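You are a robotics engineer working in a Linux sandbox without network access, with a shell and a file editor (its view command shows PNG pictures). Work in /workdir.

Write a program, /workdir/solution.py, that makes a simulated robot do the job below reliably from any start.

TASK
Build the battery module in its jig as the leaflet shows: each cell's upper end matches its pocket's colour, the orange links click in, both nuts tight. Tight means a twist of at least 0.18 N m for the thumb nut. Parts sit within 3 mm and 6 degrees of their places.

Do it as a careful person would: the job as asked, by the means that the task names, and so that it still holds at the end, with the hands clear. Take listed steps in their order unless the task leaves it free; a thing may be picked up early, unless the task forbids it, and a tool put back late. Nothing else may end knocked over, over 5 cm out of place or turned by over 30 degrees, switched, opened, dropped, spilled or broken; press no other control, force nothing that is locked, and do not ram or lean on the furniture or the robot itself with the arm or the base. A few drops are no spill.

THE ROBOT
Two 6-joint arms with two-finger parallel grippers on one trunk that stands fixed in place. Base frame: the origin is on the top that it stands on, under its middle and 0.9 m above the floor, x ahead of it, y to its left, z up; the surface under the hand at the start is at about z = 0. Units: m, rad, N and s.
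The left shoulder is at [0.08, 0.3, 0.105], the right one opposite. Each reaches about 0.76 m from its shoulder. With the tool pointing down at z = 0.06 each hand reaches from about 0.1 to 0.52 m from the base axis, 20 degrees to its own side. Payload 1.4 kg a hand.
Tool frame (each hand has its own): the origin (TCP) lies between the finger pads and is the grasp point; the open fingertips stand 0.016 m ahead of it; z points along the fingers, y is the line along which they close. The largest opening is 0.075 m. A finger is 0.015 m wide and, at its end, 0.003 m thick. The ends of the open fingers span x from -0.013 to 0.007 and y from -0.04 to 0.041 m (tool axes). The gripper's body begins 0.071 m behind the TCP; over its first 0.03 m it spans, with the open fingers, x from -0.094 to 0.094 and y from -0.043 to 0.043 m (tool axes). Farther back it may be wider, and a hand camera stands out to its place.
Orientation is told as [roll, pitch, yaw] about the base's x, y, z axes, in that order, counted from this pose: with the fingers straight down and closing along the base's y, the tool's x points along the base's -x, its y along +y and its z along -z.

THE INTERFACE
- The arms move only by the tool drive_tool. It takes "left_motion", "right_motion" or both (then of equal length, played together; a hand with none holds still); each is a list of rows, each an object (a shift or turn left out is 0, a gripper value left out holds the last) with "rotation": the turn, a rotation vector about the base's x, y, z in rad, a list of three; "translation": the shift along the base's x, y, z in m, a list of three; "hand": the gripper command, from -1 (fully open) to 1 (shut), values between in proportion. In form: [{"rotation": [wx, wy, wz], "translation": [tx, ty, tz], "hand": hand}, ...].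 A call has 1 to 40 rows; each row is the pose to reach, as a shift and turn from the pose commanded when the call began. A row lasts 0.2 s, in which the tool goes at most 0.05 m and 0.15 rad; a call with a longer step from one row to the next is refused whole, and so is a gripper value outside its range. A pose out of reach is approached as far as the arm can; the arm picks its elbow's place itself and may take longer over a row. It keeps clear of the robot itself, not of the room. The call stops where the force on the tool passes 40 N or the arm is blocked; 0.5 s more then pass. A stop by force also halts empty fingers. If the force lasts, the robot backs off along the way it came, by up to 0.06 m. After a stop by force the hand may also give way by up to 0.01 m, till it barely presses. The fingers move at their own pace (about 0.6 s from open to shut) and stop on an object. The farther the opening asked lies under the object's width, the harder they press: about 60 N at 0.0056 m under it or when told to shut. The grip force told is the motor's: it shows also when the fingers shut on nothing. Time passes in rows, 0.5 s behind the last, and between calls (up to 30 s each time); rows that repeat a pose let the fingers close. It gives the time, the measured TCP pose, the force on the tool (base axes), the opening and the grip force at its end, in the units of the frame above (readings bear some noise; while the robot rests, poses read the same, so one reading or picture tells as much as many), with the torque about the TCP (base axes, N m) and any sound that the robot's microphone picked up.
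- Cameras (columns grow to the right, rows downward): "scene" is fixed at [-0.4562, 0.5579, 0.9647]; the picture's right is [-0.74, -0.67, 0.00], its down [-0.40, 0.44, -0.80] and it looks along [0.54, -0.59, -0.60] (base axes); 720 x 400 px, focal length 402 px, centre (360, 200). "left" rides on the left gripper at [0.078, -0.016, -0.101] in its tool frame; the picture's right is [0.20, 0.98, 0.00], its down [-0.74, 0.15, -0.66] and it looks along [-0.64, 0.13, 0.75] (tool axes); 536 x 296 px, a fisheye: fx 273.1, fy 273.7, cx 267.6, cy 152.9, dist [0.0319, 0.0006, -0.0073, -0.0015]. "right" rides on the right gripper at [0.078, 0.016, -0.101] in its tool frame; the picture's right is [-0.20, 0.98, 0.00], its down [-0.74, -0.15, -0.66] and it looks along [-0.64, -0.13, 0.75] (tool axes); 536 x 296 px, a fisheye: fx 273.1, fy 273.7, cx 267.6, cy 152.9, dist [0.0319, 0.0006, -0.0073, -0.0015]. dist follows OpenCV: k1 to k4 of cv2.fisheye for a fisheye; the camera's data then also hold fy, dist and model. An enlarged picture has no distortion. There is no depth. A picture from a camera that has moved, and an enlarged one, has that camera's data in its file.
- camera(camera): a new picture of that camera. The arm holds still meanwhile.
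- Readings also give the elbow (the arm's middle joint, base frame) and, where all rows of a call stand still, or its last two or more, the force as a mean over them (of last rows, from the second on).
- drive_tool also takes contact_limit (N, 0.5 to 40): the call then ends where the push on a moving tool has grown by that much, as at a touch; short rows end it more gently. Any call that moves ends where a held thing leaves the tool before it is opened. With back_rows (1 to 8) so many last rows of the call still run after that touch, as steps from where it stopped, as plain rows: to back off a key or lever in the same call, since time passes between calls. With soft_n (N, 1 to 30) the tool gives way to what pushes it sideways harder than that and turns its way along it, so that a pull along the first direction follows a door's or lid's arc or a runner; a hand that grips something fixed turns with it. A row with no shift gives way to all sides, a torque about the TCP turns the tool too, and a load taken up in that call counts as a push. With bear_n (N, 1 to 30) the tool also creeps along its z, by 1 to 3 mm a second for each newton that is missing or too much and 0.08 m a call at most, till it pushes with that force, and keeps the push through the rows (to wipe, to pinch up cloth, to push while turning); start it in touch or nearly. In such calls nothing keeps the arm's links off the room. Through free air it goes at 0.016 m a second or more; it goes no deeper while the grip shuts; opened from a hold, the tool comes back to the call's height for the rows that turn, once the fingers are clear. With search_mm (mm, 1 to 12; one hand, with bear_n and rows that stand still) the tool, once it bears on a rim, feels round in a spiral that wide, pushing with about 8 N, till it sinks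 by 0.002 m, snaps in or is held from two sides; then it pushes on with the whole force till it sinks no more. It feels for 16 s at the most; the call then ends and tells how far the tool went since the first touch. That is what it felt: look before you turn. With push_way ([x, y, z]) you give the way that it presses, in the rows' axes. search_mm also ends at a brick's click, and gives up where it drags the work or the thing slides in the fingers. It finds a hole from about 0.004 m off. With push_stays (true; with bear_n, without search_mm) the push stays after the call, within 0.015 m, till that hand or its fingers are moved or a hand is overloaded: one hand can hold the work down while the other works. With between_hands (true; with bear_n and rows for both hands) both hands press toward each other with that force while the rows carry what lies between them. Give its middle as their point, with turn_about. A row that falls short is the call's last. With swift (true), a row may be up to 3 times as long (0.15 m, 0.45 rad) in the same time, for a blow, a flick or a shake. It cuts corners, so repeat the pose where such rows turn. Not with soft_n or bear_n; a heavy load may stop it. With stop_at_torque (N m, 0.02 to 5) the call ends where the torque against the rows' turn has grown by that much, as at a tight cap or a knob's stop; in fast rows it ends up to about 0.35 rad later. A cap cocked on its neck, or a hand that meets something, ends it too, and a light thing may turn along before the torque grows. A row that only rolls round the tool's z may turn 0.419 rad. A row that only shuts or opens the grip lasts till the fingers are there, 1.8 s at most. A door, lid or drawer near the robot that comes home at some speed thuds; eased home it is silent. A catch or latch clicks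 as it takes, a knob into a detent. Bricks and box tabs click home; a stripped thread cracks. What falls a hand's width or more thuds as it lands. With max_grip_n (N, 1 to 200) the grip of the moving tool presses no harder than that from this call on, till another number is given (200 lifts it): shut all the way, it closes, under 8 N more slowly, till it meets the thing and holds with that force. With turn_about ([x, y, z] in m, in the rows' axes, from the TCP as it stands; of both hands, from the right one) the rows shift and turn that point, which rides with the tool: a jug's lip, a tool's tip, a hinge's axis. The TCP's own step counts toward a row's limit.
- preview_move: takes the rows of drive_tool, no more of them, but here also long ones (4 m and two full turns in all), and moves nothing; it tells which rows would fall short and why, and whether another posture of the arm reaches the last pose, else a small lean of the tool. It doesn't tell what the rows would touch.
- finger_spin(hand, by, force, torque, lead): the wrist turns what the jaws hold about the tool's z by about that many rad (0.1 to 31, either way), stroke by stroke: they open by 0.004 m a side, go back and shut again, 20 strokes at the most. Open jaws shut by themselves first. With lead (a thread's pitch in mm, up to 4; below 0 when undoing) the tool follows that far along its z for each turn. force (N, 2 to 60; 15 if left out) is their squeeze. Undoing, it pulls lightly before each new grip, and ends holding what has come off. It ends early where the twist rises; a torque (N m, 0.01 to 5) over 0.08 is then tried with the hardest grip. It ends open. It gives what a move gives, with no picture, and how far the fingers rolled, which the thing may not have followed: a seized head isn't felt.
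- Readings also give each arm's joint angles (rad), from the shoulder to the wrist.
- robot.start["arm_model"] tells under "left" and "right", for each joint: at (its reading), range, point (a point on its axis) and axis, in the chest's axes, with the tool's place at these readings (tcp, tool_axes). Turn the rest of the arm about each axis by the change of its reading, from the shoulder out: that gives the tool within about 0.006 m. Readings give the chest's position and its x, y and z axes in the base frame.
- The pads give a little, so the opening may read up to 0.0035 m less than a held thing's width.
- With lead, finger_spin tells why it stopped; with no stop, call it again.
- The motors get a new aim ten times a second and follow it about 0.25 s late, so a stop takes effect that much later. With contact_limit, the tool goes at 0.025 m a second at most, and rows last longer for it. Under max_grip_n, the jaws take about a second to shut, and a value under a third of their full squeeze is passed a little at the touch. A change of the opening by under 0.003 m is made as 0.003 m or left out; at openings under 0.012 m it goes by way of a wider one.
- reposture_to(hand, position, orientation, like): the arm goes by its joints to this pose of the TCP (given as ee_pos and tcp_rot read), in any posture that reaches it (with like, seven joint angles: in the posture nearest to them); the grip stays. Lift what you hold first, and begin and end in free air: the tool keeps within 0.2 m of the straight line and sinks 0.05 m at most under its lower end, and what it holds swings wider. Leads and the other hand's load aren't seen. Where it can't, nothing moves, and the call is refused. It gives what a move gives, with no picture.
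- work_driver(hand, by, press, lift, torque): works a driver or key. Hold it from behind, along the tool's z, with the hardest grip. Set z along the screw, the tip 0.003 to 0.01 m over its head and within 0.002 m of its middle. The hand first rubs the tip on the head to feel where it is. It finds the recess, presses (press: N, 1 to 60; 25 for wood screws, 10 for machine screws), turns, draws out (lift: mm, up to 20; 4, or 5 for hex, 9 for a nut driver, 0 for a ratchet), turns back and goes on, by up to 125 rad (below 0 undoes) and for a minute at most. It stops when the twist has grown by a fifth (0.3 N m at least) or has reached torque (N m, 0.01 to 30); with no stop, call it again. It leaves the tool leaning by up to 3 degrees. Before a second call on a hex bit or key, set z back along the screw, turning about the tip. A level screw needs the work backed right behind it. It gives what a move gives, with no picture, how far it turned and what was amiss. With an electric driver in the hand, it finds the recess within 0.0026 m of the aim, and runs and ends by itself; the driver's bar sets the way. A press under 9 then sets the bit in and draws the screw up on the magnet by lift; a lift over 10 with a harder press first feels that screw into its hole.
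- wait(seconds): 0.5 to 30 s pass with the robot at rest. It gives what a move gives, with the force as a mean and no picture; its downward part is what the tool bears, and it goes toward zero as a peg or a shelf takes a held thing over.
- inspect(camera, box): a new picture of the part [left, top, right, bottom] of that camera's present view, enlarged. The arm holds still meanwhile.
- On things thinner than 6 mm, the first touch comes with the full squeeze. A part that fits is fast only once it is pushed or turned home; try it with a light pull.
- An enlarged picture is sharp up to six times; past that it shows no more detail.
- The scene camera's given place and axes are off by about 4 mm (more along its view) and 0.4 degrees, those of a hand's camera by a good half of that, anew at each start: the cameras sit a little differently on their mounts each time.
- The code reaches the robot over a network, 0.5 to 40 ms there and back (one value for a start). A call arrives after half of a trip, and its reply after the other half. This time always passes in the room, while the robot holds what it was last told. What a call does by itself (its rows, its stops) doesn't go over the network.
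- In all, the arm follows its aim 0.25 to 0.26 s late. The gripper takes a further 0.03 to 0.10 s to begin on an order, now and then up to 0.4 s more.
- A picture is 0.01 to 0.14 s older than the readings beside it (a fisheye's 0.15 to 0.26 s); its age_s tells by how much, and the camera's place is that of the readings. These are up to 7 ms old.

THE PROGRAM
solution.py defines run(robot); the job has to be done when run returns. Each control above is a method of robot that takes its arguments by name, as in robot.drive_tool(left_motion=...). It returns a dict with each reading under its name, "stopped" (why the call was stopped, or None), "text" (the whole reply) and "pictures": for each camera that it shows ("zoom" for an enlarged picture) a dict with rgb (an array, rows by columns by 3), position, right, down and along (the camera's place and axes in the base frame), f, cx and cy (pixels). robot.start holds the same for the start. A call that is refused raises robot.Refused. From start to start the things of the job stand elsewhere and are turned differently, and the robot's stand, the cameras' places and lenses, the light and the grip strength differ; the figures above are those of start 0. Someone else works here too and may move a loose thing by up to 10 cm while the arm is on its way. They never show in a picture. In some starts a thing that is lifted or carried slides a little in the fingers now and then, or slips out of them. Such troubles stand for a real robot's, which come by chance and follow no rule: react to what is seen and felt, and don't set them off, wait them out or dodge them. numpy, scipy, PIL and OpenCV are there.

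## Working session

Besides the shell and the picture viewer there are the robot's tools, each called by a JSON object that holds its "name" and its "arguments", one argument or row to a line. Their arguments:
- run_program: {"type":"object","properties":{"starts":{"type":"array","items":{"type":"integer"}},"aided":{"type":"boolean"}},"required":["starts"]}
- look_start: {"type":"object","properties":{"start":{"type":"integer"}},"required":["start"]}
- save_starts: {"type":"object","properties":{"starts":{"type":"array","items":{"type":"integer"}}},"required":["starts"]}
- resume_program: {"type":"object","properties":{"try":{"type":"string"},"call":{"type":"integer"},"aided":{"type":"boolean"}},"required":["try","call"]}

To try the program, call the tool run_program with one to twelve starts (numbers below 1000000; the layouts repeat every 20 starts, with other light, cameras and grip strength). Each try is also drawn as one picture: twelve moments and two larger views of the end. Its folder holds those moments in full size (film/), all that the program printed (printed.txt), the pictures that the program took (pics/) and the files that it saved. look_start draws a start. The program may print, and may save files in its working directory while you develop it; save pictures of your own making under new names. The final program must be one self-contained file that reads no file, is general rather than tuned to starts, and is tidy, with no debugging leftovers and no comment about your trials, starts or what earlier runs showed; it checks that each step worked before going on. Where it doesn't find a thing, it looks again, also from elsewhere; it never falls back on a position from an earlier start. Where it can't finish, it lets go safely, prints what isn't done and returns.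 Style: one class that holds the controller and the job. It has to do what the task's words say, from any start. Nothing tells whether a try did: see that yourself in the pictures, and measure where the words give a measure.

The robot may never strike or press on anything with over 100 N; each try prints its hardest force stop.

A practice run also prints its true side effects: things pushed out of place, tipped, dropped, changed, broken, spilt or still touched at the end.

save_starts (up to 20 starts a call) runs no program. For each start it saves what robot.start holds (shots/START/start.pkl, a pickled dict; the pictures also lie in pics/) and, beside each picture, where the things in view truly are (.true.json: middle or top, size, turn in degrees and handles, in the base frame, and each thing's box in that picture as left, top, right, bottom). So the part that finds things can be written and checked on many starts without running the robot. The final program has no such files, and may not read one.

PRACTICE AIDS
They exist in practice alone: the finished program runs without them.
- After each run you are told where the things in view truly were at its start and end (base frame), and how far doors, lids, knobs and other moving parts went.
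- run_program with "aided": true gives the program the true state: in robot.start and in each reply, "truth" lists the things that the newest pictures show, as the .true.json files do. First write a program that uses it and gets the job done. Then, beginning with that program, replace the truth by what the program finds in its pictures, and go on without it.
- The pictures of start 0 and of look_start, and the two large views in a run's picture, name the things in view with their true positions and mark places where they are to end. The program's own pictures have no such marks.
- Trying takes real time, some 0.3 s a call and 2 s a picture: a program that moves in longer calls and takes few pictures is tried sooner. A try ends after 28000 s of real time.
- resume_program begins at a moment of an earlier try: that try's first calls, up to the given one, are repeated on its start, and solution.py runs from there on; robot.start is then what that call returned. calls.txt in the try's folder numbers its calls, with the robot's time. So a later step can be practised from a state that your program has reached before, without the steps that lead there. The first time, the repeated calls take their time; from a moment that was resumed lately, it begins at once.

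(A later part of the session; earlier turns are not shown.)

```bash
cd /workdir/src; sed -n 1,390p job.py
```

```text
    # ---- Finding things ----

    def viewpoint(self, hand, xy, yaw, ahead, height=TRAVEL):
        """The pose from which the camera has this place so far ahead of it."""
        camera = self.arms[hand].mount[:2, 3]
        return pose([*xy, height], yaw) @ pose(-camera - [ahead, 0])

    def inward_yaw(self, hand):
        """The yaw at which a hand's camera looks toward the other hand's side."""
        return -self.arms[hand].side * np.pi / 2

    def park(self, hand):
        stand = pose([250, self.arms[hand].side * 380, TRAVEL], self.inward_yaw(hand) / 4)
        if np.linalg.norm(gap(self.hand_pose(hand), stand) * [1, 1, 1, 100, 100, 100]) > 15:
            self.travel(hand, stand)

    def make_way(self, hand):
        """Parks the other hand."""
        self.park(HANDS[hand == "left"])

    def prepare(self):
        """Calibrates the cameras, finds the module base, and calibrates both arms on it."""
        for hand in HANDS:
            self.move(hand, at_height(self.hand_pose(hand), TRAVEL), WIDEST)
            for x in (250, 200, 300):
                self.move(hand, pose([x, self.arms[hand].side * 300, TRAVEL]))
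                if self.calibrate_mount(hand, self.look(hand)):
                    break
            else:
                raise RuntimeError(f"the {hand} camera does not show its fingers")
        for hand, place in ((hand, [x, self.arms[hand].side * y, TRAVEL])
                            for x in (260, 320, 200) for hand in HANDS for y in (200, 120, 40, 280, 360)):
            self.move(hand, pose(place))
            self.base = find_base(self.look(hand))
            if self.base is not None:
                break
            if abs(place[1]) == 360:
                self.park(hand)
        else:
            raise RuntimeError("the module base was not found")
        self.main, self.helper = HANDS if self.base[1, 3] > 0 else HANDS[::-1]
        self.sight_base(self.main, [(0, 70), (0.45, 110), (-0.45, 60), (-1, 60), (-1.2, 150), (-0.7, 170)])
        self.sight_base(self.helper, [(-1, 220), (-1.2, 215), (-0.85, 200), (-1.1, 190), (-0.75, 225)])

    def sight_base(self, hand, stands):
        """Calibrates an arm from several stands, each a yaw in quarter turns and a distance."""
        for quarters, ahead in stands:
            self.move(hand, self.viewpoint(hand, self.base[:2, 3], -quarters * self.inward_yaw(hand), ahead))
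            view = self.look(hand, apply(self.base, np.vstack([rod_points(xy, 15, POST_TOP, 35) for xy in STUDS])))
            base = find_base(view, self.base)
            if base is not None:
                self.calibrate_arm(hand, view, base)
        self.park(hand)
        if len(self.arms[hand].sightings) < 2:
            raise RuntimeError(f"the {hand} camera does not see the module base well enough")

    def on_module(self, placed):
        x, y, _ = apply(inverse(self.base), placed[:3, 3])
        return abs(x) < 42 and abs(y) < 108

    def in_work_area(self, placed):
        """Whether a place is near the jig, and not among the leaflet's pictures of parts."""
        x, y, _ = apply(inverse(self.base), placed[:3, 3])
        return -210 < x < (LEAFLET[0, 0] - 8 if LEAFLET[0, 1] < y < LEAFLET[-1, 1] else 210)

    def astray(self, part):
        """Whether a loose part is anywhere but upright on the mat, with room for an upright hand."""
        return (lean_of(part.pose) > 6 * DEG or abs(part.pose[2, 3] - MAT) > 8 or self.on_module(part.pose)
                or self.taker(part) is None)

    def notice(self, view):
        """Enters the loose parts that a picture shows, and gives them."""
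        seen = []
        for kind, count in KIT:
            fitted = [part.pose for part in self.fitted if part.kind is kind]
            anywhere = kind.name in self.upset
            for placed in find_parts(view, kind, anywhere) if len(fitted) < count else []:
                if self.on_module(placed) and not (anywhere and placed[2, 3] > MAT + 2.5):
                    placed = self.in_pocket(view, kind, placed) if anywhere and kind in CELLS else None
                if (placed is None or distance(placed, view.camera) > 220 or not self.in_work_area(placed)
                        or any(coincide(view, kind, placed, other) for other in fitted)):
                    continue
                known = [part for part in self.lying(kind)
                         if apart(kind, part.pose, placed) < 14 or anywhere and coincide(view, kind, part.pose, placed)]
                if known or not attitude(placed) or self.unclaimed(kind, placed):
                    part = known[0] if known else SimpleNamespace(kind=kind)
                    doubtful = anywhere and (kind is NUT or kind not in PLATES and lean_of(placed) > 9 * DEG)
                    part.pose = self.scrutinise(view, kind, placed) if doubtful else placed
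                    self.loose += [] if known else [part]
                    seen.append(part)
        return seen

    def in_pocket(self, view, kind, placed):
        """The pose of a cell that shows in the pocket nearest to this place, or None."""
        seat = min((self.base @ pose([*xy, POCKET_FLOOR]) for xy in POCKETS), key=lambda seat: distance(seat, placed))
        found = fit(view, kind.look, seat, LYING)
        return found.pose if found.whole > 0.8 and distance(found.pose, seat) < 5 else None

    def unclaimed(self, kind, placed):
        """Whether a fallen part is a missing one of this kind. A lying cell passes for either colour."""
        return kind in self.missing() and all(apart(kind, part.pose, placed) > 12 for part in self.loose if part.kind in CELLS)

    def scrutinise(self, view, kind, placed):
        """Sharpens the pose of a part that may have fallen in an enlarged picture, which also tells a nut's upper face."""
        enlarged = self.look(view.arm, np.vstack([rim_of(kind, shifted(placed, step)) for step in 8 * np.r_[np.eye(3), -np.eye(3)]]))
        if kind is NUT and abs(placed[2, 2]) > np.cos(25 * DEG):
            if shows_collar(enlarged, placed) != bool(attitude(placed)):
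                placed = placed @ pose([0, 0, NUT.size[2]], roll=np.pi)
        if not on_mat(kind, placed) or abs(placed[2, 2]) < 0.5:
            found = fit(self.unobstructed(enlarged, kind, placed), look_of(kind, placed), placed, FALLEN, (14, 9, 6, 4))
            placed = found.pose if found.share > 0.4 else placed
        if on_mat(kind, placed):
            return fit(self.unobstructed(view, kind, placed), look_of(kind, placed), laid(kind, placed), LYING).pose
        return placed

    def unobstructed(self, view, kind, placed):
        """The view without the standing cells that are nearer to the camera than a part at this pose."""
        range_ = distance(pose(middle_of(kind, placed)), view.camera)
        return without(view, *(rim_of(part.kind, part.pose) for part in self.standing_cells()
                               if distance(part.pose, view.camera) < range_ and distance(part.pose, placed) > 8))

    def standing_cells(self):
        """The cells that stand upright and are not yet covered by the holder."""
        covered = any(part.kind is HOLDER for part in self.fitted)
        return [part for part in self.loose + self.fitted if part.kind in CELLS and lean_of(part.pose) < 6 * DEG and not covered]

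    def lying(self, kind):
        return [part for part in self.loose if part.kind is kind]

    def missing(self):
        return [kind for kind, count in KIT
                if len(self.lying(kind)) + sum(part.kind is kind for part in self.fitted) < count]

    def stands(self):
        """Hands and poses to look for parts from, all over the bench. Once one is lost, those round its last place come first."""
        hands = (self.main, self.helper)
        stands = [(hand, pose([x, self.arms[hand].side * y, TRAVEL], quarters * self.inward_yaw(hand)))
                  for places in STANDS for hand in hands for x, y, quarters in places]
        if self.last_seen is None:
            return stands
        place = np.clip(self.last_seen, self.base[:2, 3] - [50, np.inf], self.base[:2, 3] + [110, np.inf])
        for hand, quarters in itertools.product(hands, (1, 0, 0.5, 1.4)):
            stand = self.viewpoint(hand, place, quarters * self.inward_yaw(hand), 70)
            if self.arms[hand].side * stand[1, 3] > -60 and self.reaches(hand, stand, 6 * DEG):
                stands.append((hand, stand))
        return sorted(stands, key=lambda stand: distance(stand[1], pose(place)) + self.dice.uniform(0, 40)
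                      + 250 * (self.arms[stand[0]].side * place[1] < 0))

    def survey(self, kinds):
        """Looks over the bench, stand by stand, until no part of these kinds is missing."""
        for hand, stand in self.stands():
            if not any(kind in kinds for kind in self.missing()):
                break
            self.make_way(hand)
            self.travel(hand, stand, WIDEST)
            self.notice(self.look(hand))

    # ---- Planning ----

    def obstacles(self, *skip):
        """Points on all that is known to stand on the bench, but for these parts."""
        if self.base is None:
            return np.zeros((0, 3))
        points = [body_of(part.kind, part.pose) for part in self.loose + self.fitted if all(part is not other for other in skip)]
        module = [slab(39, 104, 10), slab(31, 72, POCKET_RIM)]
        module += [round_edge(xy, z, 3 if z > POST_TOP else 9, RED)[:, :3] for xy in STUDS for z in np.linspace(11, STUD_TOP, 7)]
        return np.vstack(points + self.rack + [apply(self.base, np.vstack(module))])

    def plan_grip(self, hand, kind, placed, opening, skip=None, lean=0.5 * DEG):
        """The hand's pose for holding a part that stands here, clear of its neighbours, or None."""
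        points, options = self.obstacles(skip), []
        for turn in np.arange(24) * 15 * DEG if kind.round else (-np.pi / 2, np.pi / 2):
            frame = upright(placed @ pose([0, 0, kind.grip], turn))
            room = clearance(points, frame, kind.span, opening)
            if room > -4:
                options.append((min(room, 5) - abs(yaw_of(frame) - self.inward_yaw(hand)) * (1 if kind.round else 4), frame))
        for _, frame in sorted(options, key=lambda option: -option[0]):
            if self.reaches(hand, frame, lean) and self.reaches(hand, raised(frame, 30), lean + 4 * DEG):
                return frame
        return None

    def plan_take(self, hand, part, lean=8 * DEG):
        """The hand's pose for taking a part from the mat, or None, also if that lies far on the other hand's side."""
        if self.arms[hand].side * part.pose[1, 3] < -100:
            return None
        return self.plan_grip(hand, part.kind, part.pose, part.kind.opening, part, lean)

    def taker(self, part):
        """The hand that can take a part from the mat, the nearer one if both can, or None."""
        hands = sorted(HANDS, key=lambda hand: -self.arms[hand].side * part.pose[1, 3])
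        return next((hand for hand in hands if self.plan_take(hand, part) is not None), None)

    def overhead(self, hand, frame):
        """The highest upright pose above this one, up to the travel height, in which the hand hardly leans."""
        for height in np.arange(max(TRAVEL, frame[2, 3] + 50), frame[2, 3] + 45, -12):
            if self.reaches(hand, at_height(upright(frame), height), 4 * DEG):
                return at_height(upright(frame), height)
        return raised(upright(frame), 45)

    def can_hold(self, hand, frame):
        """Whether the hand reaches this pose and the way to it, clear of the leaflet and not far on the other hand's side."""
        arm, away = self.arms[hand], frame @ pose([0, 0, 45])
        if not (arm.side * frame[1, 3] > -100 and self.reaches(hand, frame, 2 * DEG)
                and all(self.reaches(hand, other, 8 * DEG) for other in (away, raised(frame, 45)))):
            return False
        joints = self.chain(hand, self.solve(hand, away, arm.home)[0] + arm.offsets)[2] + arm.shift
        return np.linalg.norm(joints[:, None] - apply(self.base, LEAFLET), axis=2).min() > 60

    def hindrances(self, *skip):
        """The obstacles, the leaflet and the arms' own feet, which a hand may meet on its way to a stray part."""
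        feet = [round_edge(arm.pivots[0, :2], z, 55, RED)[:, :3] for arm in self.arms.values() for z in range(0, 200, 25)]
        return np.vstack([self.obstacles(*skip), apply(self.base, LEAFLET), *feet])

    def landings(self, kind, roll, hold, points):
        """Poses between the hands for a part at this roll that leave room for this hold. The roomiest come first."""
        side, options = self.arms[self.main].side, []
        points = points[np.linalg.norm(points[:, :2] - [self.base[0, 3], 0], axis=1) < 280]
        for x, y, yaw in itertools.product(range(-15, 51, 16), range(-85, 11, 19), range(0, 360, 12)):
            spot = pose([self.base[0, 3] + x, side * y, MAT], yaw * DEG) @ resting(kind, roll)
            around = np.linalg.norm(points[:, :2] - middle_of(kind, spot)[:2], axis=1).min() - kind.size.max() / 2
            options.append((min(room_for(points, kind, spot, hold), around, 16), spot))
        options.sort(key=lambda option: self.dice.uniform(0, 2) - option[0])
        return [spot for room, spot in options if room > 7]

    def tipping_spots(self, kind, roll, points):
        """A few poses between the hands from which a rolled-over part can be tipped up, even if it lands a little turned."""
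        hold, _ = tipping(kind, roll)
        spots = (spot for spot in self.landings(kind, roll, hold, points) if any(
            all(self.can_hold(hand, shifted(spot, [0, 0, 0, 0, 0, turn * DEG]) @ hold) for turn in (-7, 7)) for hand in HANDS))
        return list(itertools.islice(spots, 20))

    def ways_to_hold(self, part, holds, points, least, depths=(0,)):
        """Those of these holds, or shallower ones, that leave enough room, each with a hand for it. The better come first."""
        options = []
        for hold, depth in itertools.product(holds, depths):
            hold = hold @ pose([0, 0, -depth])
            room, lean = room_for(points, part.kind, part.pose, hold), lean_of(part.pose @ hold)
            if room > least and lean < 44 * DEG:
                lever = abs(hold[1, 3]) * (part.kind in PLATES)
                options.append((4 * lean + lever / 10 - min(room, 4) - depth + self.dice.uniform(0, 2), hold))
        for (_, hold), hand in itertools.product(sorted(options, key=lambda option: option[0]), (self.main, self.helper)):
            if self.can_hold(hand, part.pose @ hold):
                yield hand, hold

    def plan_recovery(self, part):
        """The hand, hold and end poses that bring a stray part a step nearer to standing on the mat, or None.

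        A part that is rolled over is tipped up a quarter turn: the hand leans one way to take it and the other
        way to set it down. Where there is no room for that, it is first laid between the hands.
        """
        kind, roll, points = part.kind, attitude(part.pose), self.hindrances(part)
        ways = self.ways_to_hold(part, holds_for(kind, roll), points, -1.5, (0, -3.5, -7) if kind in CELLS else (0,))
        if not roll:
            return next(ways, None)
        twins = [pose(yaw=turn * DEG) for turn in range(0, 360, 360 if roll != np.pi else 15 if kind.round else 180)]
        hold, end_roll = tipping(kind, roll)
        if underside(kind, part.pose) > MAT - 6 and abs(lean_of(part.pose) - roll) < 6 * DEG:
            for hand, way in itertools.islice(self.ways_to_hold(part, [twin @ hold for twin in twins], points, 4), 2):
                ends = self.reachable(hand, hold, self.landings(kind, end_roll, hold, points))
                if ends:
                    part.pose = part.pose @ way @ inverse(hold)
                    return hand, hold, ends
        spots = [spot @ twin for spot in self.tipping_spots(kind, roll, points) for twin in twins]
        for hand, hold in ways:
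            ends = self.reachable(hand, hold, (spot for spot in spots if room_for(points, kind, spot, hold) > 7))
            if ends:
                return hand, hold, ends
        return None

    def reachable(self, hand, hold, spots):
        """The first few of these poses to which a hand can bring a part in this hold."""
        return list(itertools.islice((spot for spot in spots if self.can_hold(hand, spot @ hold)), 4))

    def plan_room(self, part):
        """A standing cell that keeps the hands from a stray part, and the hand, hold and end poses to put it aside, or None."""
        spots = [self.base @ pose([-24, self.arms[self.main].side * y]) for y in range(135, 286, 25)]
        spots.sort(key=lambda spot: -distance(spot, part.pose))
        cells = [cell for cell in self.standing_cells()
                 if cell is not part and min(distance(cell.pose, spot) for spot in spots) > 10]
        holds = [hold for _, hold in self.ways_to_hold(part, holds_for(part.kind, attitude(part.pose)),
                                                       self.hindrances(part, *cells), -1.5, (0, -3.5))]

        def blocks(cell, placed, hold):
            return room_for(rim_of(cell.kind, placed), part.kind, part.pose, hold) < 1

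        for hold in sorted(holds, key=lambda hold: sum(blocks(cell, cell.pose, hold) for cell in cells)):
            for cell in (cell for cell in cells if blocks(cell, cell.pose, hold)):
                frame, points = self.plan_take(self.main, cell), self.obstacles(cell)
                for spot in spots if frame is not None else []:
                    if np.linalg.norm(points[:, :2] - spot[:2, 3], axis=1).min() > 20 and not blocks(cell, spot, hold):
                        end = self.plan_grip(self.main, cell.kind, spot, cell.kind.opening, cell)
                        if end is not None:
                            return cell, self.main, inverse(cell.pose) @ frame, [at_height(end, MAT)]
        return None

    # ---- Taking and holding ----

    def track(self, hand, part, *freedoms):
        """Looks whether a part is still about where it was, and sharpens its pose."""
        view = self.look(hand)
        view = self.unobstructed(view, part.kind, part.pose) if attitude(part.pose) else view
        for freedom in freedoms:
            near, far = (fit(view, look_of(part.kind, part.pose), part.pose, freedom, windows)
                         for windows in ((10, 6, 3, 2), (22, 14, 9, 5, 3, 2)))
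            found = far if far.count > 1.2 * near.count else near
            if found.share > part.kind.sure - 0.1:
                part.pose = found.pose
                return True
        return False

    def approach(self, hand, part, hold):
        """Goes over a loose part and finds it again. Gives the hold to take it with, or None."""
        planned, fallen = part.pose, hold is not None
        frame = planned @ hold if fallen else self.plan_take(hand, part)
        if frame is None:
            return self.forget(part)
        self.make_way(hand)
        self.travel(hand, self.overhead(hand, frame), WIDEST)
        seen = any(other is part for other in self.notice(self.look(hand)))
        if not seen and not self.track(hand, part, FALLEN if fallen else LYING):
            return self.forget(part)
        if fallen:
            spin = yaw_of(inverse(part.pose) @ planned)
            part.pose = part.pose @ pose(yaw=spin if part.kind.round else np.pi * round(spin / np.pi))
            clear = room_for(self.hindrances(part), part.kind, part.pose, hold) > -3
            return hold if clear and np.linalg.norm(gap(planned, part.pose)[3:]) < 20 * DEG else None
        frame = self.plan_take(hand, part)
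        return None if frame is None or self.astray(part) else inverse(levelled(part.pose)) @ frame

    def take(self, hand, part, hold=None):
        """Takes a loose part; a stray one with the given hold. False if it is no longer there or is missed."""
        kind, fallen = part.kind, hold is not None
        span = span_of(kind, hold) if fallen else kind.span
        opening = span + 9 if fallen else kind.opening
        hold = self.approach(hand, part, hold)
        if hold is None:
            return False
        overhead = self.overhead(hand, part.pose @ hold)
        if abs(gap(self.hand_pose(hand), overhead)[5]) > 0.3:
            self.move(hand, overhead)
        clear = np.clip(rim_of(kind, inverse(hold))[:, 2].max(), None, 6) + FINGER_TIP + 8
        freedoms = [LYING] + [FALLEN] * (kind.name in self.upset)
        for height in [clear + 22] * fallen + [clear, 0]:
            frame = levelled(part.pose) @ hold @ pose([0, 0, height])
            self.move(hand, frame, opening, 15)
            self.settle(hand, frame, 1.2, 2)
            blocked = np.linalg.norm(gap(self.hand_pose(hand), frame)[:3]) > 7
            if blocked or not self.track(hand, part, *freedoms):
                self.withdraw(hand, overhead)
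                self.forget(part)
                self.snags += blocked
                if self.snags > 3:
                    raise RuntimeError(f"something keeps the hand from the {kind.name}")
                return False
        self.settle(hand, levelled(part.pose) @ hold, 0.8, 3)
        self.pinch(hand)
        frame = self.hand_pose(hand)
        if abs(self.width(hand) - span) > 5:
            self.grip(hand, opening)
            self.move(hand, overhead)
            return False
        self.forget(part)
        relative = inverse(frame) @ part.pose
        relative[1, 3] = -round(relative[1, 2]) * span / 2
        if kind.round and not attitude(part.pose):
            relative = relative @ pose(yaw=-yaw_of(relative))
        elif kind is not BOARD and not attitude(part.pose) and np.cos(yaw_of(relative) + self.inward_yaw(hand) / 2) < 0:
            relative = relative @ pose(yaw=np.pi)
        self.arms[hand].held = SimpleNamespace(kind=kind, span=span, relative=relative, turn=0)
        self.move(hand, raised(levelled(frame), 30), stride=10)
        return True

    def forget(self, part):
        self.loose = [other for other in self.loose if other is not part]
        self.last_seen = part.pose[:2, 3]

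    def gauge(self, hand, view):
        """Measures how the held part sits in the fingers, also after a slide. False if it does not show there."""
        held = self.arms[hand].held
        freedom = (2, 2, 1.5, 3 * DEG, 3 * DEG, 0.01 if held.kind.round else 2 * DEG)
        best = fit(view, held.kind.whole_look, view.hand @ held.relative, freedom)
        if best.share < 0.75:
            slides = [pose([x, 0, z], pitch=pitch * DEG) for x, z, pitch in
                      itertools.product((-5, 0, 5), (0, -4, -8, -12), (-14, -7, 0, 7, 14))]
            other = max((fit(view, held.kind.whole_look, view.hand @ slide @ held.relative, freedom) for slide in slides),
                        key=lambda found: found.count)
            best = other if other.count > 1.2 * best.count else best
        if best.share > 0.55:
            held.relative = inverse(view.hand) @ best.pose
```

```bash
cd /workdir/src; sed -n 390,780p job.py
```

```text
            held.relative = inverse(view.hand) @ best.pose
        return best.share > 0.55

    def release(self, hand):
        """Lets go of the held part and lifts the fingers off it. Only between cells do they open narrowly."""
        held, self.arms[hand].held = self.arms[hand].held, None
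        self.grip(hand, held.span + (7 if held.kind in CELLS else 14))
        self.move(hand, raised(self.hand_pose(hand), 30), stride=10)

    def free_spot(self, carrier, favourite=None):
        """A free place on the mat for the part that a hand holds, where both hands can take it."""
        held, points, side = self.arms[carrier].held, self.obstacles(), self.arms[self.main].side
        kind, points, spots = held.kind, points[np.linalg.norm(points[:, :2] - [290, 0], axis=1) < 260], []
        for x, y, yaw in itertools.product(range(240, 331, 10), range(-80, 21, 10), (0, -0.35, -0.7, -1.05)):
            spot = pose([x, side * y, MAT], side * yaw)
            room = min((np.abs(apply(inverse(spot), points)[:, :2]) - kind.size[:2] / 2).max(1).min(),
                       clearance(points, self.carrying(carrier, spot), held.span, held.span + 14))
            for hand in HANDS:
                frame = spot @ pose([0, 0, kind.grip], self.inward_yaw(hand))
                room = min(room, clearance(points, frame, kind.span, kind.opening))
            stretch = max(np.linalg.norm(spot[:2, 3] - arm.pivots[0, :2]) for arm in self.arms.values())
            bonus = 4 * (favourite is not None and np.allclose(spot, favourite))
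            spots.append((min(room, 15) - max(stretch - 375, 0) / 5 + yaw + bonus, room, spot))
        spots.sort(key=lambda option: -option[0])
        for (lean, least), (_, room, spot) in itertools.product(((3 * DEG, 6), (45 * DEG, -4)), spots):
            if (room > least and self.reaches(carrier, self.carrying(carrier, spot), lean)
                    and all(self.plan_grip(hand, kind, spot, kind.opening) is not None for hand in HANDS)):
                return spot
        raise RuntimeError("there is no free place between the hands")

    def carrying(self, hand, placed):
        """The hand's pose that brings the held part to this place."""
        held = self.arms[hand].held
        return levelled(placed) @ pose(yaw=held.turn) @ inverse(held.relative)

    def held_pose(self, hand):
        return self.hand_pose(hand) @ self.arms[hand].held.relative

    def lay(self, hand, spot, margin):
        """Lowers the held part to this place on the mat. True if it got there, within a margin, and was let go."""
        kind = self.arms[hand].held.kind
        self.move(hand, self.carrying(hand, raised(spot, 15)))
        self.move(hand, self.carrying(hand, raised(spot, -4)), stride=5)
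        self.gauge(hand, self.look(hand))
        placed = self.held_pose(hand)
        if underside(kind, placed) > MAT + margin:
            return False
        self.loose.append(SimpleNamespace(kind=kind, pose=laid(kind, placed)))
        self.release(hand)
        return True

    def set_down(self, hand, ends=()):
        """Sets the held part down on the mat: at one of the given poses, or else upright where both hands reach it."""
        held = self.arms[hand].held
        held.turn = self.inward_yaw(hand) * (held.kind.round and not ends)
        spot = ends[0] if ends else self.free_spot(hand)
        for attempt in range(1, 6):
            self.travel(hand, self.carrying(hand, raised(spot, 45)))
            view = self.look(hand)
            self.gauge(hand, view)
            self.notice(without(view, rim_of(held.kind, self.held_pose(hand))))
            planned, spot = spot, spot if ends else self.free_spot(hand, spot)
            if np.allclose(planned, spot) and self.lay(hand, spot, 3 + 2 * attempt):
                return
            spot = ends[attempt % len(ends)] if ends else spot
        raise RuntimeError(f"the {held.kind.name} cannot be set down")

    def shift(self, part, hand, hold=None, ends=()):
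        """Takes a loose part and sets it down between the hands."""
        if self.take(hand, part, hold):
            self.set_down(hand, ends)

    def recover(self, kind):
        """Searches for what is missing of a kind, and works on one of its stray parts. False if nothing can be done."""
        if kind in self.missing() or any(map(self.astray, self.lying(kind))):
            self.upset.add(kind.name)
            self.survey([kind])
        strays = list(filter(self.astray, self.lying(kind)))
        for part in strays:
            plan = self.plan_recovery(part)
            if plan:
                self.shift(part, *plan)
                return True
        urgent = [part for part in strays if len(strays) == len(self.lying(kind)) or self.on_module(part.pose)]
        for part in urgent:
            plan = self.plan_room(part)
            if plan:
                self.unseat(plan[0])
                self.shift(*plan)
                return True
        if not urgent or self.snags > 3:
            return False
        self.snags += 1
        self.forget(urgent[0])
        return True

    def fetch(self, kind):
        """Gets a part of this kind into the main hand."""
        self.snags = 0
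        for _ in range(24):
            if self.recover(kind):
                continue
            parts = [part for part in self.lying(kind) if not self.astray(part)]
            if not parts:
                break
            part = min(parts, key=lambda part: distance(part.pose, self.base))
            if self.plan_take(self.main, part, 0.5 * DEG) is None:
                self.shift(part, self.taker(part))
                continue
            if kind in PLATES:
                self.study_module()
            if self.take(self.main, part):
                return
        raise RuntimeError(f"no {kind.name} could be taken")

    # ---- Building ----

    def refine_base(self, view):
        """Sharpens the module's pose from what shows of the base, or of the topmost plate on it."""
        look, level, above = base_look, 0, self.fitted
        for i, part in enumerate(self.fitted):
            if part.kind in PLATES:
                look, level, above = part.kind.look, part.seat[2, 3], self.fitted[i + 1:]
        bodies = [apply(self.base, rod_points(xy, max(POST_TOP, self.stack_height() if level else 0), STUD_TOP, 3)) for xy in STUDS]
        for part in above:
            points = rim_of(part.kind, part.seat)
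            bodies.append(apply(self.base, np.maximum(points, [-np.inf, -np.inf, POCKET_RIM])))
        held = self.arms[self.main].held
        bodies += [rim_of(held.kind, view.hand @ held.relative)] if held else []
        found = fit(without(view, *bodies), look, raised(self.base, level), (3, 3, 1.5, 0.3 * DEG, 0.3 * DEG, 1 * DEG), (8, 5, 3, 2))
        if found.count > 25 and found.share > 0.5:
            self.base = raised(found.pose, -level)
        return found.count > 25 and found.share > 0.5

    def stack_height(self):
        return max(part.seat[2, 3] + part.kind.face for part in self.fitted if part.kind in PLATES)

    def let_go(self, seat, rest):
        """Lets go of the held part. True if it then shows at rest; else it counts as loose again."""
        part = SimpleNamespace(kind=self.arms[self.main].held.kind, seat=seat, pose=self.base @ rest)
        self.release(self.main)
        if self.track(self.main, part, LYING) and np.linalg.norm(gap(part.pose, self.base @ rest)[:3]) < 4:
            self.fitted.append(part)
            return True
        self.unseat(part)
        return False

    def unseat(self, part):
        self.fitted = [other for other in self.fitted if other is not part]
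        self.loose = [other for other in self.loose if other is not part] + [part]
        self.upset.add(part.kind.name)

    def align(self, seat, height, tolerance):
        """Brings the held part over its seat, by sight. False if it had to be set down, to be taken anew."""
        hand = self.main
        held = self.arms[hand].held
        for _ in range(4):
            self.move(hand, self.carrying(hand, raised(self.base @ seat, height)), stride=15)
            self.settle(hand, self.carrying(hand, raised(self.base @ seat, height)), tolerance, 3)
            view = self.look(hand)
            among_cells = seat[2, 3] + height < POCKET_FLOOR + CELL
            if not among_cells and not self.gauge(hand, view):
                continue
            if held.kind not in PLATES:
                self.refine_base(view)
            goal = self.carrying(hand, raised(self.base @ seat, height))
            if not self.reaches(hand, self.carrying(hand, self.base @ seat), 2.5 * DEG):
                break
            if np.linalg.norm(gap(view.hand, goal)[:3]) < 4 and self.settle(hand, goal, tolerance):
                return True
        self.set_down(hand)
        return False

    def lower(self, place, margin=2.5):
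        """Lowers the held part to a place on the module, with a light wiggle if it catches. True if it gets there."""
        hand = self.main
        self.move(hand, self.carrying(hand, raised(self.base @ place, -3)), stride=3)
        if self.held_height() > place[2, 3] + margin:
            caught, sway = self.held_height(), 4 if self.arms[hand].held.kind in PLATES else 2.2
            goal = self.carrying(hand, self.base @ at_height(place, caught - 5))
            self.follow(hand, [shifted(goal, [sway * np.cos(turn), sway * np.sin(turn), 0, 0, 0, DEG * np.sin(1.5 * turn)])
                               for turn in np.linspace(0, 4 * np.pi, 24)] + [goal])
            if self.held_height() < caught - 2:
                self.move(hand, self.carrying(hand, raised(self.base @ place, -3)), stride=3)
        return self.held_height() < place[2, 3] + margin

    def insert_cell(self, seat):
        """Puts the held cell into a pocket. False if it has to be taken anew."""
        hand = self.main
        held = self.arms[hand].held
        frame = self.plan_grip(hand, held.kind, self.base @ seat, held.kind.span + 7)
        if frame is None:
            raise RuntimeError("there is no room for the fingers at a pocket")
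        held.turn = yaw_of(frame) - yaw_of(self.base)
        self.travel(hand, self.carrying(hand, raised(self.base @ seat, CELL + 12)))
        for offset in SEARCH[:8]:
            aimed = seat @ pose(offset[:2])
            if not self.align(aimed, CELL + 12, 1.5) or not self.align(aimed, 19, 0.9):
                return False
            if self.lower(aimed):
                return self.let_go(seat, seat)
        raise RuntimeError("a cell does not go into its pocket")

    def insert_link(self, seat):
        """Sets the held link on its two cells and presses it in. False if it has to be taken anew."""
        hand = self.main
        self.travel(hand, self.carrying(hand, raised(self.base @ seat, 30)))
        for offset in SEARCH[:8]:
            aimed = seat @ pose(offset[:2], offset[2])
            if not self.align(aimed, 6, 0.7):
                return False
            if self.lower(aimed, 2.2):
                return self.let_go(seat, seat) and self.press_link(self.fitted[-1])
        raise RuntimeError("a link does not go onto its cells")

    def press_link(self, link):
        """Presses a link's middle with the shut fingertips, harder and harder, till it is heard to snap in."""
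        hand, snaps = self.main, self.snaps
        touch = upright(raised(link.pose, LINK.size[2] + FINGER_TIP))
        self.move(hand, raised(touch, 25), 0)
        self.move(hand, raised(touch, 5), stride=10)
        self.settle(hand, raised(touch, 5), 1.2, 3)
        self.move(hand, touch, stride=3)
        for force in (12, 20, 25, 30):
            if self.snaps == snaps:
                self.drive(hand, [np.zeros(6)] * 6, bear_n=force)
        for _ in range(3):
            if self.snaps == snaps and not self.readings["stopped"]:
                self.drive(hand, [np.r_[0, 0, -depth, 0, 0, 0] for depth in (1, 2, 3, 4, 4)])
        self.withdraw(hand, raised(touch, 35))
        if self.snaps == snaps:
            self.unseat(link)
        return self.snaps > snaps

    def study_module(self):
        """With the hand still empty, sights the module from where a plate will hide it."""
        hand = self.main
        stand = upright(self.base) @ pose([0, 0, STUD_TOP + 24], self.inward_yaw(hand))
        self.make_way(hand)
        self.travel(hand, stand, WIDEST)
        self.move(hand, stand)
        self.settle(hand, stand, 1.5, 2)
        if not self.refine_base(self.look(hand)):
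            raise RuntimeError("the module does not show as it should")

    def held_height(self):
        """How high the held part's underside is on the module, at its higher stud hole."""
        holes = np.c_[STUDS, [0, 0]] * (self.arms[self.main].held.kind in PLATES)
        return apply(inverse(upright(self.base)) @ self.held_pose(self.main), holes)[:, 2].max()

    def thread(self, seat):
        """Lowers the held plate or nut over the studs as far as it slides. False if it has to be taken anew."""
        hand = self.main
        held, tips = self.arms[hand].held, at_height(seat, STUD_TOP)
        rest = at_height(seat, THREAD_TOP) if held.kind is NUT else seat
        held.turn = self.inward_yaw(hand) / 2 * held.kind.round
        self.travel(hand, self.carrying(hand, raised(self.base @ tips, 12)))
        if not self.align(tips, 12, 2):
            return False
        for offset in SEARCH:
            aimed = tips @ pose(offset[:2], offset[2])
            if not self.align(aimed, 3, 0.6):
                return False
            self.move(hand, self.carrying(hand, raised(self.base @ aimed, -7)), stride=2)
            if self.sunk_below(STUD_TOP - 3):
                if held.kind in PLATES:
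                    self.move(hand, self.carrying(hand, self.base @ at_height(aimed, rest[2, 3] + 12)), stride=6)
                if self.lower(at_height(aimed, rest[2, 3])) and self.sunk_below(rest[2, 3] + 3):
                    return self.let_go(seat, rest)
        raise RuntimeError(f"the {held.kind.name} does not go over the studs")

    def sunk_below(self, height):
        """Whether a picture shows the held part below this height on the module."""
        return self.gauge(self.main, self.look(self.main)) and self.held_height() < height

    def tighten(self, nut, seated=False):
        """Runs a nut down with a light grip, then turns it on in small steps till the wrist feels it tight.

        False if the nut is no longer on its stud.
        """
        hand, opening, firm = self.main, NUT.opening, 0
        yaws = [yaw for yaw in np.arange(170, -171, -10) * DEG
                if self.reaches(hand, pose(nut.pose[:3, 3] + [0, 0, NUT.grip], yaw))][1:-1]
        self.travel(hand, pose(nut.pose[:3, 3] + [0, 0, NUT.grip + 15], yaws[0]), opening)
        for _ in range(30):
            self.move(hand, pose(nut.pose[:3, 3] + [0, 0, NUT.grip + 1], yaws[0]), opening, 10)
            if not self.track(hand, nut, LYING):
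                self.unseat(nut)
                return False
            place = nut.pose[:3, 3] + [0, 0, NUT.grip]
            low = nut.pose[2, 3] < (self.base @ nut.seat)[2, 3] + 3
            self.settle(hand, pose(place + [0, 0, 1], yaws[0]), 1, 2)
            self.grip(hand, 0, max_grip_n=TIGHTENING_GRIP if seated else RUNNING_GRIP)
            for yaw in np.linspace(yaws[0], yaws[-1], 45 if seated else 7 if low else 4)[1:]:
                slipped = (not self.move(hand, pose(place, yaw)) or distance(self.hand_pose(hand), nut.pose) > 3
                           or self.width(hand) < NUT.span - 2.5)
                self.twists.append(self.readings[hand + "_wrist_torque"][2])
                twist = self.twists[-1] - np.median(self.twists[:18])
                firm += seated and not slipped and twist > TIGHT
                if low and not seated and (slipped or twist > 0.09):
                    seated = True
                    break
                if slipped or firm == 2:
                    break
            self.grip(hand, opening)
            if firm == 2:
                self.move(hand, raised(self.hand_pose(hand), 20), stride=10)
                return True
        raise RuntimeError("a thumb nut does not get tight")

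    def build_in(self, kind, seat, insert):
        """Fetches a part and inserts it, again and again till it is in."""
        for _ in range(8):
            with contextlib.suppress(InterruptedError):
                self.fetch(kind)
                if insert(seat):
                    return
        raise RuntimeError(f"the {kind.name} does not stay in the fingers or in its place")

    def fit_cells(self):
        """Fills the red pockets, then the blue ones, and again any whose cell had to make room meanwhile."""
        seats = [((RED_CELL, BLUE_CELL)[i % 2], pose([*POCKETS[i], POCKET_FLOOR])) for i in (0, 2, 4, 6, 8, 1, 3, 5, 7, 9)]
        for _ in range(25):
            empty = [(kind, seat) for kind, seat in seats if all(distance(part.seat, seat) > 1 for part in self.fitted)]
            if not empty:
                return
            self.build_in(*empty[0], self.insert_cell)
        raise RuntimeError("the cells do not stay in their pockets")

    def fit_holder(self):
        self.build_in(HOLDER, pose([0, 0, POST_TOP]), self.cover_cells)

    def cover_cells(self, seat):
        """Threads the holder on. If a cell had to make room for taking it, that goes back first."""
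        if len(self.fitted) == len(POCKETS):
            return self.thread(seat)
        self.set_down(self.main)
        self.fit_cells()
        return False

    def fit_links(self):
        for y in POCKETS[:5, 1]:
            self.build_in(LINK, pose([0, y, LINK_SEAT]), self.insert_link)

    def fit_board(self):
        self.build_in(BOARD, pose([0, 0, HOLDER_TOP]), self.thread)

    def fit_lid(self):
        self.build_in(LID, pose([0, 0, HOLDER_TOP]), self.thread)

    def fit_nuts(self):
        for stud in STUDS:
            self.build_in(NUT, pose([*stud, LID_TOP]), lambda seat: self.thread(seat) and self.tighten(self.fitted[-1]))
        if not self.tighten(self.fitted[-2], seated=True):
            raise RuntimeError("the first thumb nut does not show on its stud")

    def find_kit(self):
        self.survey(KINDS)
        self.rack = [slab(16, 18, RACK_TOP) + [*cell.pose[:2, 3], 0] for cell in self.standing_cells()]
        if self.missing():
            print("Not found so far:", ", ".join(kind.name for kind in self.missing()))

    def clear_hand(self, hand):
        """Sets down what a hand still holds, on the mat or else right where it is, and parks the hand."""
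        with contextlib.suppress(RuntimeError, InterruptedError, self.robot.Refused):
            if self.arms[hand].held:
                self.set_down(hand)
        with contextlib.suppress(RuntimeError, InterruptedError, self.robot.Refused):
            if self.arms[hand].held:
                depths = np.linspace(0, self.held_pose(hand)[2, 3] + 5, 40)
                self.drive(hand, [np.r_[0, 0, -depth, 0, 0, 0] for depth in depths], contact_limit=10)
                self.release(hand)
        with contextlib.suppress(RuntimeError, self.robot.Refused):
            self.park(hand)

    def build(self):
        steps = [("finding the base", self.prepare), ("finding the parts", self.find_kit), ("cells", self.fit_cells),
                 ("holder", self.fit_holder), ("links", self.fit_links), ("board", self.fit_board),
                 ("lid", self.fit_lid), ("nuts", self.fit_nuts)]
        try:
            while steps:
                steps[0][1]()
                steps.pop(0)
            print("The module is built and both nuts are tight.")
        except (RuntimeError, self.robot.Refused) as error:
            print(f"Stopped, since {error}. Not done: {', '.join(name for name, _ in steps)}.")
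        for hand in sorted(HANDS, key=lambda hand: self.arms[hand].held is not None):
            self.clear_hand(hand)
```

```bash
cd /workdir; cat dev/offj.py; cat /tmp/seg.sh; cat /tmp/sub.py; cat src/devtail.py; cat src/x11.py; sed -n 345,376p src/core.py
```

```text
exec(open('/workdir/dev/off.py').read().replace("exec(open('/workdir/src/ctl.py').read())","exec(open('/workdir/src/ctl.py').read()+open('/workdir/src/job.py').read())"))
def restore(path,n):
    st=pickle.load(open('/workdir/runs/'+path,'rb'));K={k.name:k for k,_ in KIT}
    s=ModuleBuilder.__new__(ModuleBuilder)
    def dec(p): return None if p is None else SimpleNamespace(**dict(p,kind=K[p['kind']]))
    s.arms={h:SimpleNamespace(**{'rests':1,**a,'held':dec(a['held'])}) for h,a in st['arms'].items()};s.base=st['base'];s.loose=[dec(p) for p in st['loose']];s.fitted=[dec(p) for p in st['fitted']];vars(s).update(st['rest'])
    s.readings=V(path.split('/')[0],n).read
    return s
def P(T): return np.r_[T[:3,3],Rotation.from_matrix(T[:3,:3]).as_euler('xyz')/DEG].round(1)
seg () 
{ 
    awk -v a=$2 -v b=$3 '{n=substr($1,2)+0} n>=a && n<=b' runs/$1/dev.txt | sed -E 's/ t[0-9]+ / /;s/, /,/g;s/ +/ /g;s/\[ /[/g' | sed -E 's/slack (\[[^]]*\]) \[[^]]*\]/s\1/' | cut -c1-${4:-150}
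}
def sub(f,a,b,n=1):
    f='/workdir/src/'+f;s=open(f).read();assert s.count(a)==n,(f,a,s.count(a));open(f,'w').write(s.replace(a,b))
def swap(f,name,new):
    import re
    f='/workdir/src/'+f;s=open(f).read();m=re.search(r'^( *)def '+name+r'\(',s,re.M);i=m.start();ind=m[1]
    e=re.compile(r'\n\n+(?= {0,%d}\S)'%len(ind)).search(s,i);j=e.start()+1 if e else len(s)
    open(f,'w').write(s[:i]+new.lstrip('\n')+s[j:])


import pickle, time, traceback, os
np.set_printoptions(precision=2, suppress=True, linewidth=170)
def PP(T): return np.r_[T[:3,3],Rotation.from_matrix(T[:3,:3]).as_euler('xyz')/DEG].round().astype(int).tolist()
class Dev(ModuleBuilder):
    def __init__(s, robot):
        s.log=[]; s.moves=[]; s.tag=''; s.f=open('dev.txt','w'); s.ncall=0; s.own=0
        class Wrap:
            start=robot.start; Refused=robot.Refused
            def __getattr__(w,name):
                fn=getattr(robot,name)
                def call(**k):
                    s.own+=1
                    if s.own>MAXCALLS: raise KeyError('call cap')
                    r=fn(**k); s.ncall+=1
                    if r.get('truth') is not None and name=='inspect': s.truth=r['truth']
                    return r
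                return call
        s.truth=None
        super().__init__(Wrap())
    def say(s,*a): print(f'[{s.ncall} t{s.readings["clock"]:.0f} p{len(s.log)}]',*a,file=s.f,flush=True)
    def new_view(s,hand,picture):
        v=super().new_view(hand,picture)
        n=len(s.log); s.log.append(n); os.makedirs('v',exist_ok=True)
        pickle.dump(dict(h=hand,jpg=cv2.imencode('.png',picture['rgb'])[1],focal=v.focal,centre=v.centre,camera=v.camera,hand=v.hand,hidden=np.packbits(v.hidden),tag=s.tag,truth=s.truth,base=s.base,call=s.ncall,
            read={k:x for k,x in s.readings.items() if k not in('pictures','arm_model','truth')}),open(f'v/{n}.pkl','wb'))
        return v
    def drive(s,hand,changes,opening=None,**o):
        try: ok=super().drive(hand,changes,opening,**o); r=s.readings
        except InterruptedError: s.say('DROPPED',s.upset,s.hand_pose(hand)[:3,3].round());raise
        s.moves.append((hand,s.tag,s.arms[hand].aim.copy(),s.read_pose(hand),s.read_joints(hand),r[hand+'_wrist_force'],r['stopped'],o))
        T=s.hand_pose(hand); e=gap(s.read_pose(hand),s.arms[hand].aim)
        extra=[l for l in r['text'].split('\n') if any(w in l for w in('reach','heard','click','thud','crack','short','left the','ank'))]
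        s.say('   ',hand[0],len(changes),T[:3,3].round(1),(Rotation.from_matrix(T[:3,:3]).as_euler('xyz')/DEG).round(1),'slack',e[:3].round(1),(e[3:]/DEG).round(1),'F',r[hand+'_wrist_force'],('tz',r[hand+'_wrist_torque'][2]) if s.tag=='tighten' else '','w',round(s.width(hand),1),r[hand+'_grasp_force'],o or '',r['stopped'] or '',extra or '')
        return ok
    def checkpoint(s,name):
        def enc(p): return None if p is None else dict(vars(p),kind=p.kind.name)
        st=dict(arms={h:dict(vars(a),held=enc(a.held)) for h,a in s.arms.items()},base=s.base,loose=[enc(p) for p in s.loose],fitted=[enc(p) for p in s.fitted],ncall=s.ncall,
                rest={k:v for k,v in vars(s).items() if k in('main','helper','twists','upset','last_seen','rack')})
        pickle.dump(st,open(f'ck_{name}.pkl','wb'))
    def restore(s,path):
        st=pickle.load(open(path,'rb'));K={k.name:k for k,_ in KIT}
        def dec(p): return None if p is None else SimpleNamespace(**dict(p,kind=K[p['kind']]))
        s.arms={h:SimpleNamespace(**{'rests':1,**a,'held':dec(a['held'])}) for h,a in st['arms'].items()};s.base=st['base'];s.loose=[dec(p) for p in st['loose']];s.fitted=[dec(p) for p in st['fitted']];s.ncall=st['ncall'];vars(s).update(st['rest'])
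        for a in s.arms.values():
            if a.limits[2,0]<.5: a.limits=a.limits+[.02,-.02];a.limits[2,0]=STRAIGHTEST_ELBOW
    def new_arm(s,hand):
        return None if RESUME else super().new_arm(hand)
    def calibrate_arm(s,h,v,T):
        super().calibrate_arm(h,v,T);a=s.arms[h]
        s.say('cal',h,a.offsets/DEG,a.shift,s.base[:2,3])
    def notice(s,v):
        seen=super().notice(v);s.say('noticed',' '.join(f'{p.kind.name.split()[0][:3]}({p.pose[0,3]:.0f},{p.pose[1,3]:.0f},{p.pose[2,3]-MAT:.0f})'+(f'ASTRAY{PP(p.pose)[3:]}' if s.astray(p) else '') for p in seen));return seen
    def plan_recovery(s,part):
        t=time.process_time();r=super().plan_recovery(part);s.say('PLAN',part.kind.name,PP(part.pose),r and (r[0],PP(part.pose@r[1]),r[2:] and (PP(r[2][0]),PP(r[2][0]@r[1]),len(r[2]))),round(time.process_time()-t,1));return r
def _wrap(name):
    def w(s,*a,**k):
        old=s.tag;s.tag=name;s.say('>>',name,*[getattr(getattr(x,'kind',x),'name',x if isinstance(x,str) else '') for x in a if not callable(x) and not isinstance(x,np.ndarray)])
        r=getattr(ModuleBuilder,name)(s,*a,**k);s.say('<<',name,r if isinstance(r,(bool,np.bool_)) else '');s.tag=old;return r
    setattr(Dev,name,w)
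for _n in 'prepare survey take insert_cell shift thread insert_link tighten set_down press_link study_module let_go'.split():
    if hasattr(ModuleBuilder,_n):_wrap(_n)
_fit=fit;DEV=[None]
def fit(view,look,guess,freedom,*a):
    r=_fit(view,look,guess,freedom,*a);import sys
    who=sys._getframe(1).f_code.co_name
    if who=='<genexpr>':who=sys._getframe(2).f_code.co_name
    if DEV[0] and who not in('find_parts','calibrate_mount') and not(who=='gauge' and sys._getframe(1).f_code.co_name=='<genexpr>'):
        d=gap(guess,r.pose);DEV[0].say('  fit',who,r.count,round(r.share,2),'d',d[:3].round(1),(d[3:]/DEG).round(1));DEV[0].fits.append((len(DEV[0].log)-1,who,apply(r.pose,look(apply(inverse(r.pose),view.camera[:3,3]))[:,:3]).astype(np.float32)))
    return r
RESUME=None;MAXCALLS=1700
def devrun(robot,steps):
    b=Dev(robot);b.fits=[];DEV[0]=b;t=time.process_time()
    if RESUME:b.restore('/workdir/runs/'+RESUME)
    try:steps(b)
    except Exception:print(traceback.format_exc().strip().split('\n')[-1][:150]);b.say(traceback.format_exc())
    pickle.dump((b.fits,b.moves),open('fits.pkl','wb'));print('cpu',round(time.process_time()-t),'pics',len(b.log))
U=np.array([1,1,1,DEG,DEG,DEG])
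def tr(b,tag,*ws):
    for t in (b.truth or []):
        if any(w in t['name'] for w in ws) and 0.03<t['centre'][1]<.22 and t['centre'][0]<.31: b.say('TRUTH',tag,t['name'],t['centre'],t['yaw'],t['tilt'],t['foot_top_z'])
def spin(b,h,**k):
    r=b.readings=b.robot.finger_spin(hand=h,**k);b.reset_aim(h);T=b.hand_pose(h)
    b.say('SPIN',k,T[:3,3].round(1),(Rotation.from_matrix(T[:3,:3]).as_euler('xyz')/DEG).round(1),'w',b.width(h),r['stopped'],[l for l in r['text'].split('\n') if not l.startswith(('left_','right_','chest','clock','left j','right j'))],[k for k in r if not k.startswith(('left','right'))])
def nuts(b):
    for t in (b.truth or []):
        if 'nut' in t['name']: b.say('TRUTH',t)
def nuts(b):
    for t in (b.truth or []):
        if 'nut' in t['name'] and t['centre'][2]>.05: b.say('TRUTH',t['centre'],t['yaw'],t['tilt'],t['foot_top_z'])
def tq(b,h): 
    r=b.readings;b.say('   torque',r[h+'_wrist_torque'],r.get(h+'_mean force'),'lag',(gap(b.read_pose(h),b.arms[h].aim)[3:]/DEG).round(1),'j6',r[h+'_joint angles'][6])
def audit(b,tag):
    T=b.truth or [];B=[t for t in T if 'lower' in t['name']]
    c=np.array(B[0]['centre'][:2]) if B else np.array([.256,.127]);out=[]
    for t in T:
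        d=1000*(np.array(t['centre'][:2])-c)
        if abs(d[0])<45 and abs(d[1])<110 and 'kit' not in t['name']: out.append(f"{t['name'].split()[-1][:4]}({d[0]:.0f},{d[1]:.0f},{1000*t['foot_top_z'][0]-12:.0f};{t['yaw']:.0f},{t['tilt']})")
    b.say('AUDIT',tag,c,' '.join(sorted(out)))
STAGES=['fit_cells','fit_holder','fit_links','fit_board','fit_lid','fit_nuts']
def full(b,first=None):
    names=['prepare','find_kit']+STAGES
    def staged(n,fn):
        def go():
            if first and names.index(n)<names.index(first): return
            try: fn()
            except Exception: b.say(traceback.format_exc());raise
            audit(b,n)
            if n!='prepare': b.checkpoint('survey' if n=='find_kit' else n)
        return go
    for n in names: setattr(b,n,staged(n,getattr(b,n)))
    b.build()
def _lower(s,place,*a):
    r=ModuleBuilder.lower(s,place,*a);s.say('LOWER',r,s.arms[s.main].held and (s.arms[s.main].held.kind.name,round(s.held_height()-place[2,3],1)));return r
Dev.lower=_lower
_tighten=Dev.tighten
def _tw(s,*a,**k):
    r=_tighten(s,*a,**k);s.say('TWIST',f"{s.twists[-1]-np.median(s.twists[:18]):.2f}" if s.twists else '-');return r
Dev.tighten=_tw
RESUME='048_start225/ck_fit_cells.pkl'
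def run(robot):
    def go(b):
        b.fit_holder();audit(b,'holder');b.build_in(LINK,pose([0,POCKETS[0,1],LINK_SEAT]),b.insert_link);audit(b,'link')
        for h in HANDS:b.clear_hand(h)
    devrun(robot,go)
    """The pose of a part that rests over the origin, rolled over by this angle."""
    rolled = pose(roll=roll) @ pose([0, 0, -kind.size[2] / 2])
    return raised(rolled, -underside(kind, rolled))


def laid(kind, placed):
    """The pose in which a part that is about at this one would rest on the mat."""
    return pose([*middle_of(kind, placed)[:2], MAT], yaw_of(placed)) @ resting(kind, attitude(placed))


def on_mat(kind, placed):
    """Whether a part at this pose, upright or not, seems to rest on the mat."""
    miss = gap(placed, laid(kind, placed))
    return abs(underside(kind, placed) - MAT) < 7 and np.linalg.norm(miss[3:]) < (10 if kind is NUT else 6) * DEG


def pinch_point(kind):
    """The point of a part, a little under its top, about which the fingers may take it from any side."""
    return np.array([0, 0, kind.grip - FINGER_TIP + (6 if kind in CELLS else 3)])


def hold_at(kind, roll, point, lean, turn):
    """The hand's pose in the frame of a part that rests at this roll, leaning about the line along which it closes."""
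    room = (apply(resting(kind, roll), point)[2] - 2 - 5 * abs(np.sin(lean))) / np.cos(lean)
    depth = min(pinch_point(kind)[2] + FINGER_TIP - kind.grip, room)
    return pose(point, roll=lean - roll) @ pose([0, 0, FINGER_TIP - depth], turn)


def holds_for(kind, roll):
    """The ways to hold a part that rests at this roll: also a plate off its middle, a link by its sides, a cell by its ends."""
    lying_cell = kind in CELLS and roll > 0
    points = [pinch_point(kind)] + [[0, 0, z] for z in (42, 32, 22, 12) if lying_cell]
```

```bash
cd /workdir; grep -n "p9[5-9] \|p10[0-9] \|p1[1-4][0-9] " runs/051_start242/dev.txt | grep -v "^.*  move\| settle" | cut -c1-210 | head -120
```

```text
(no output)
```

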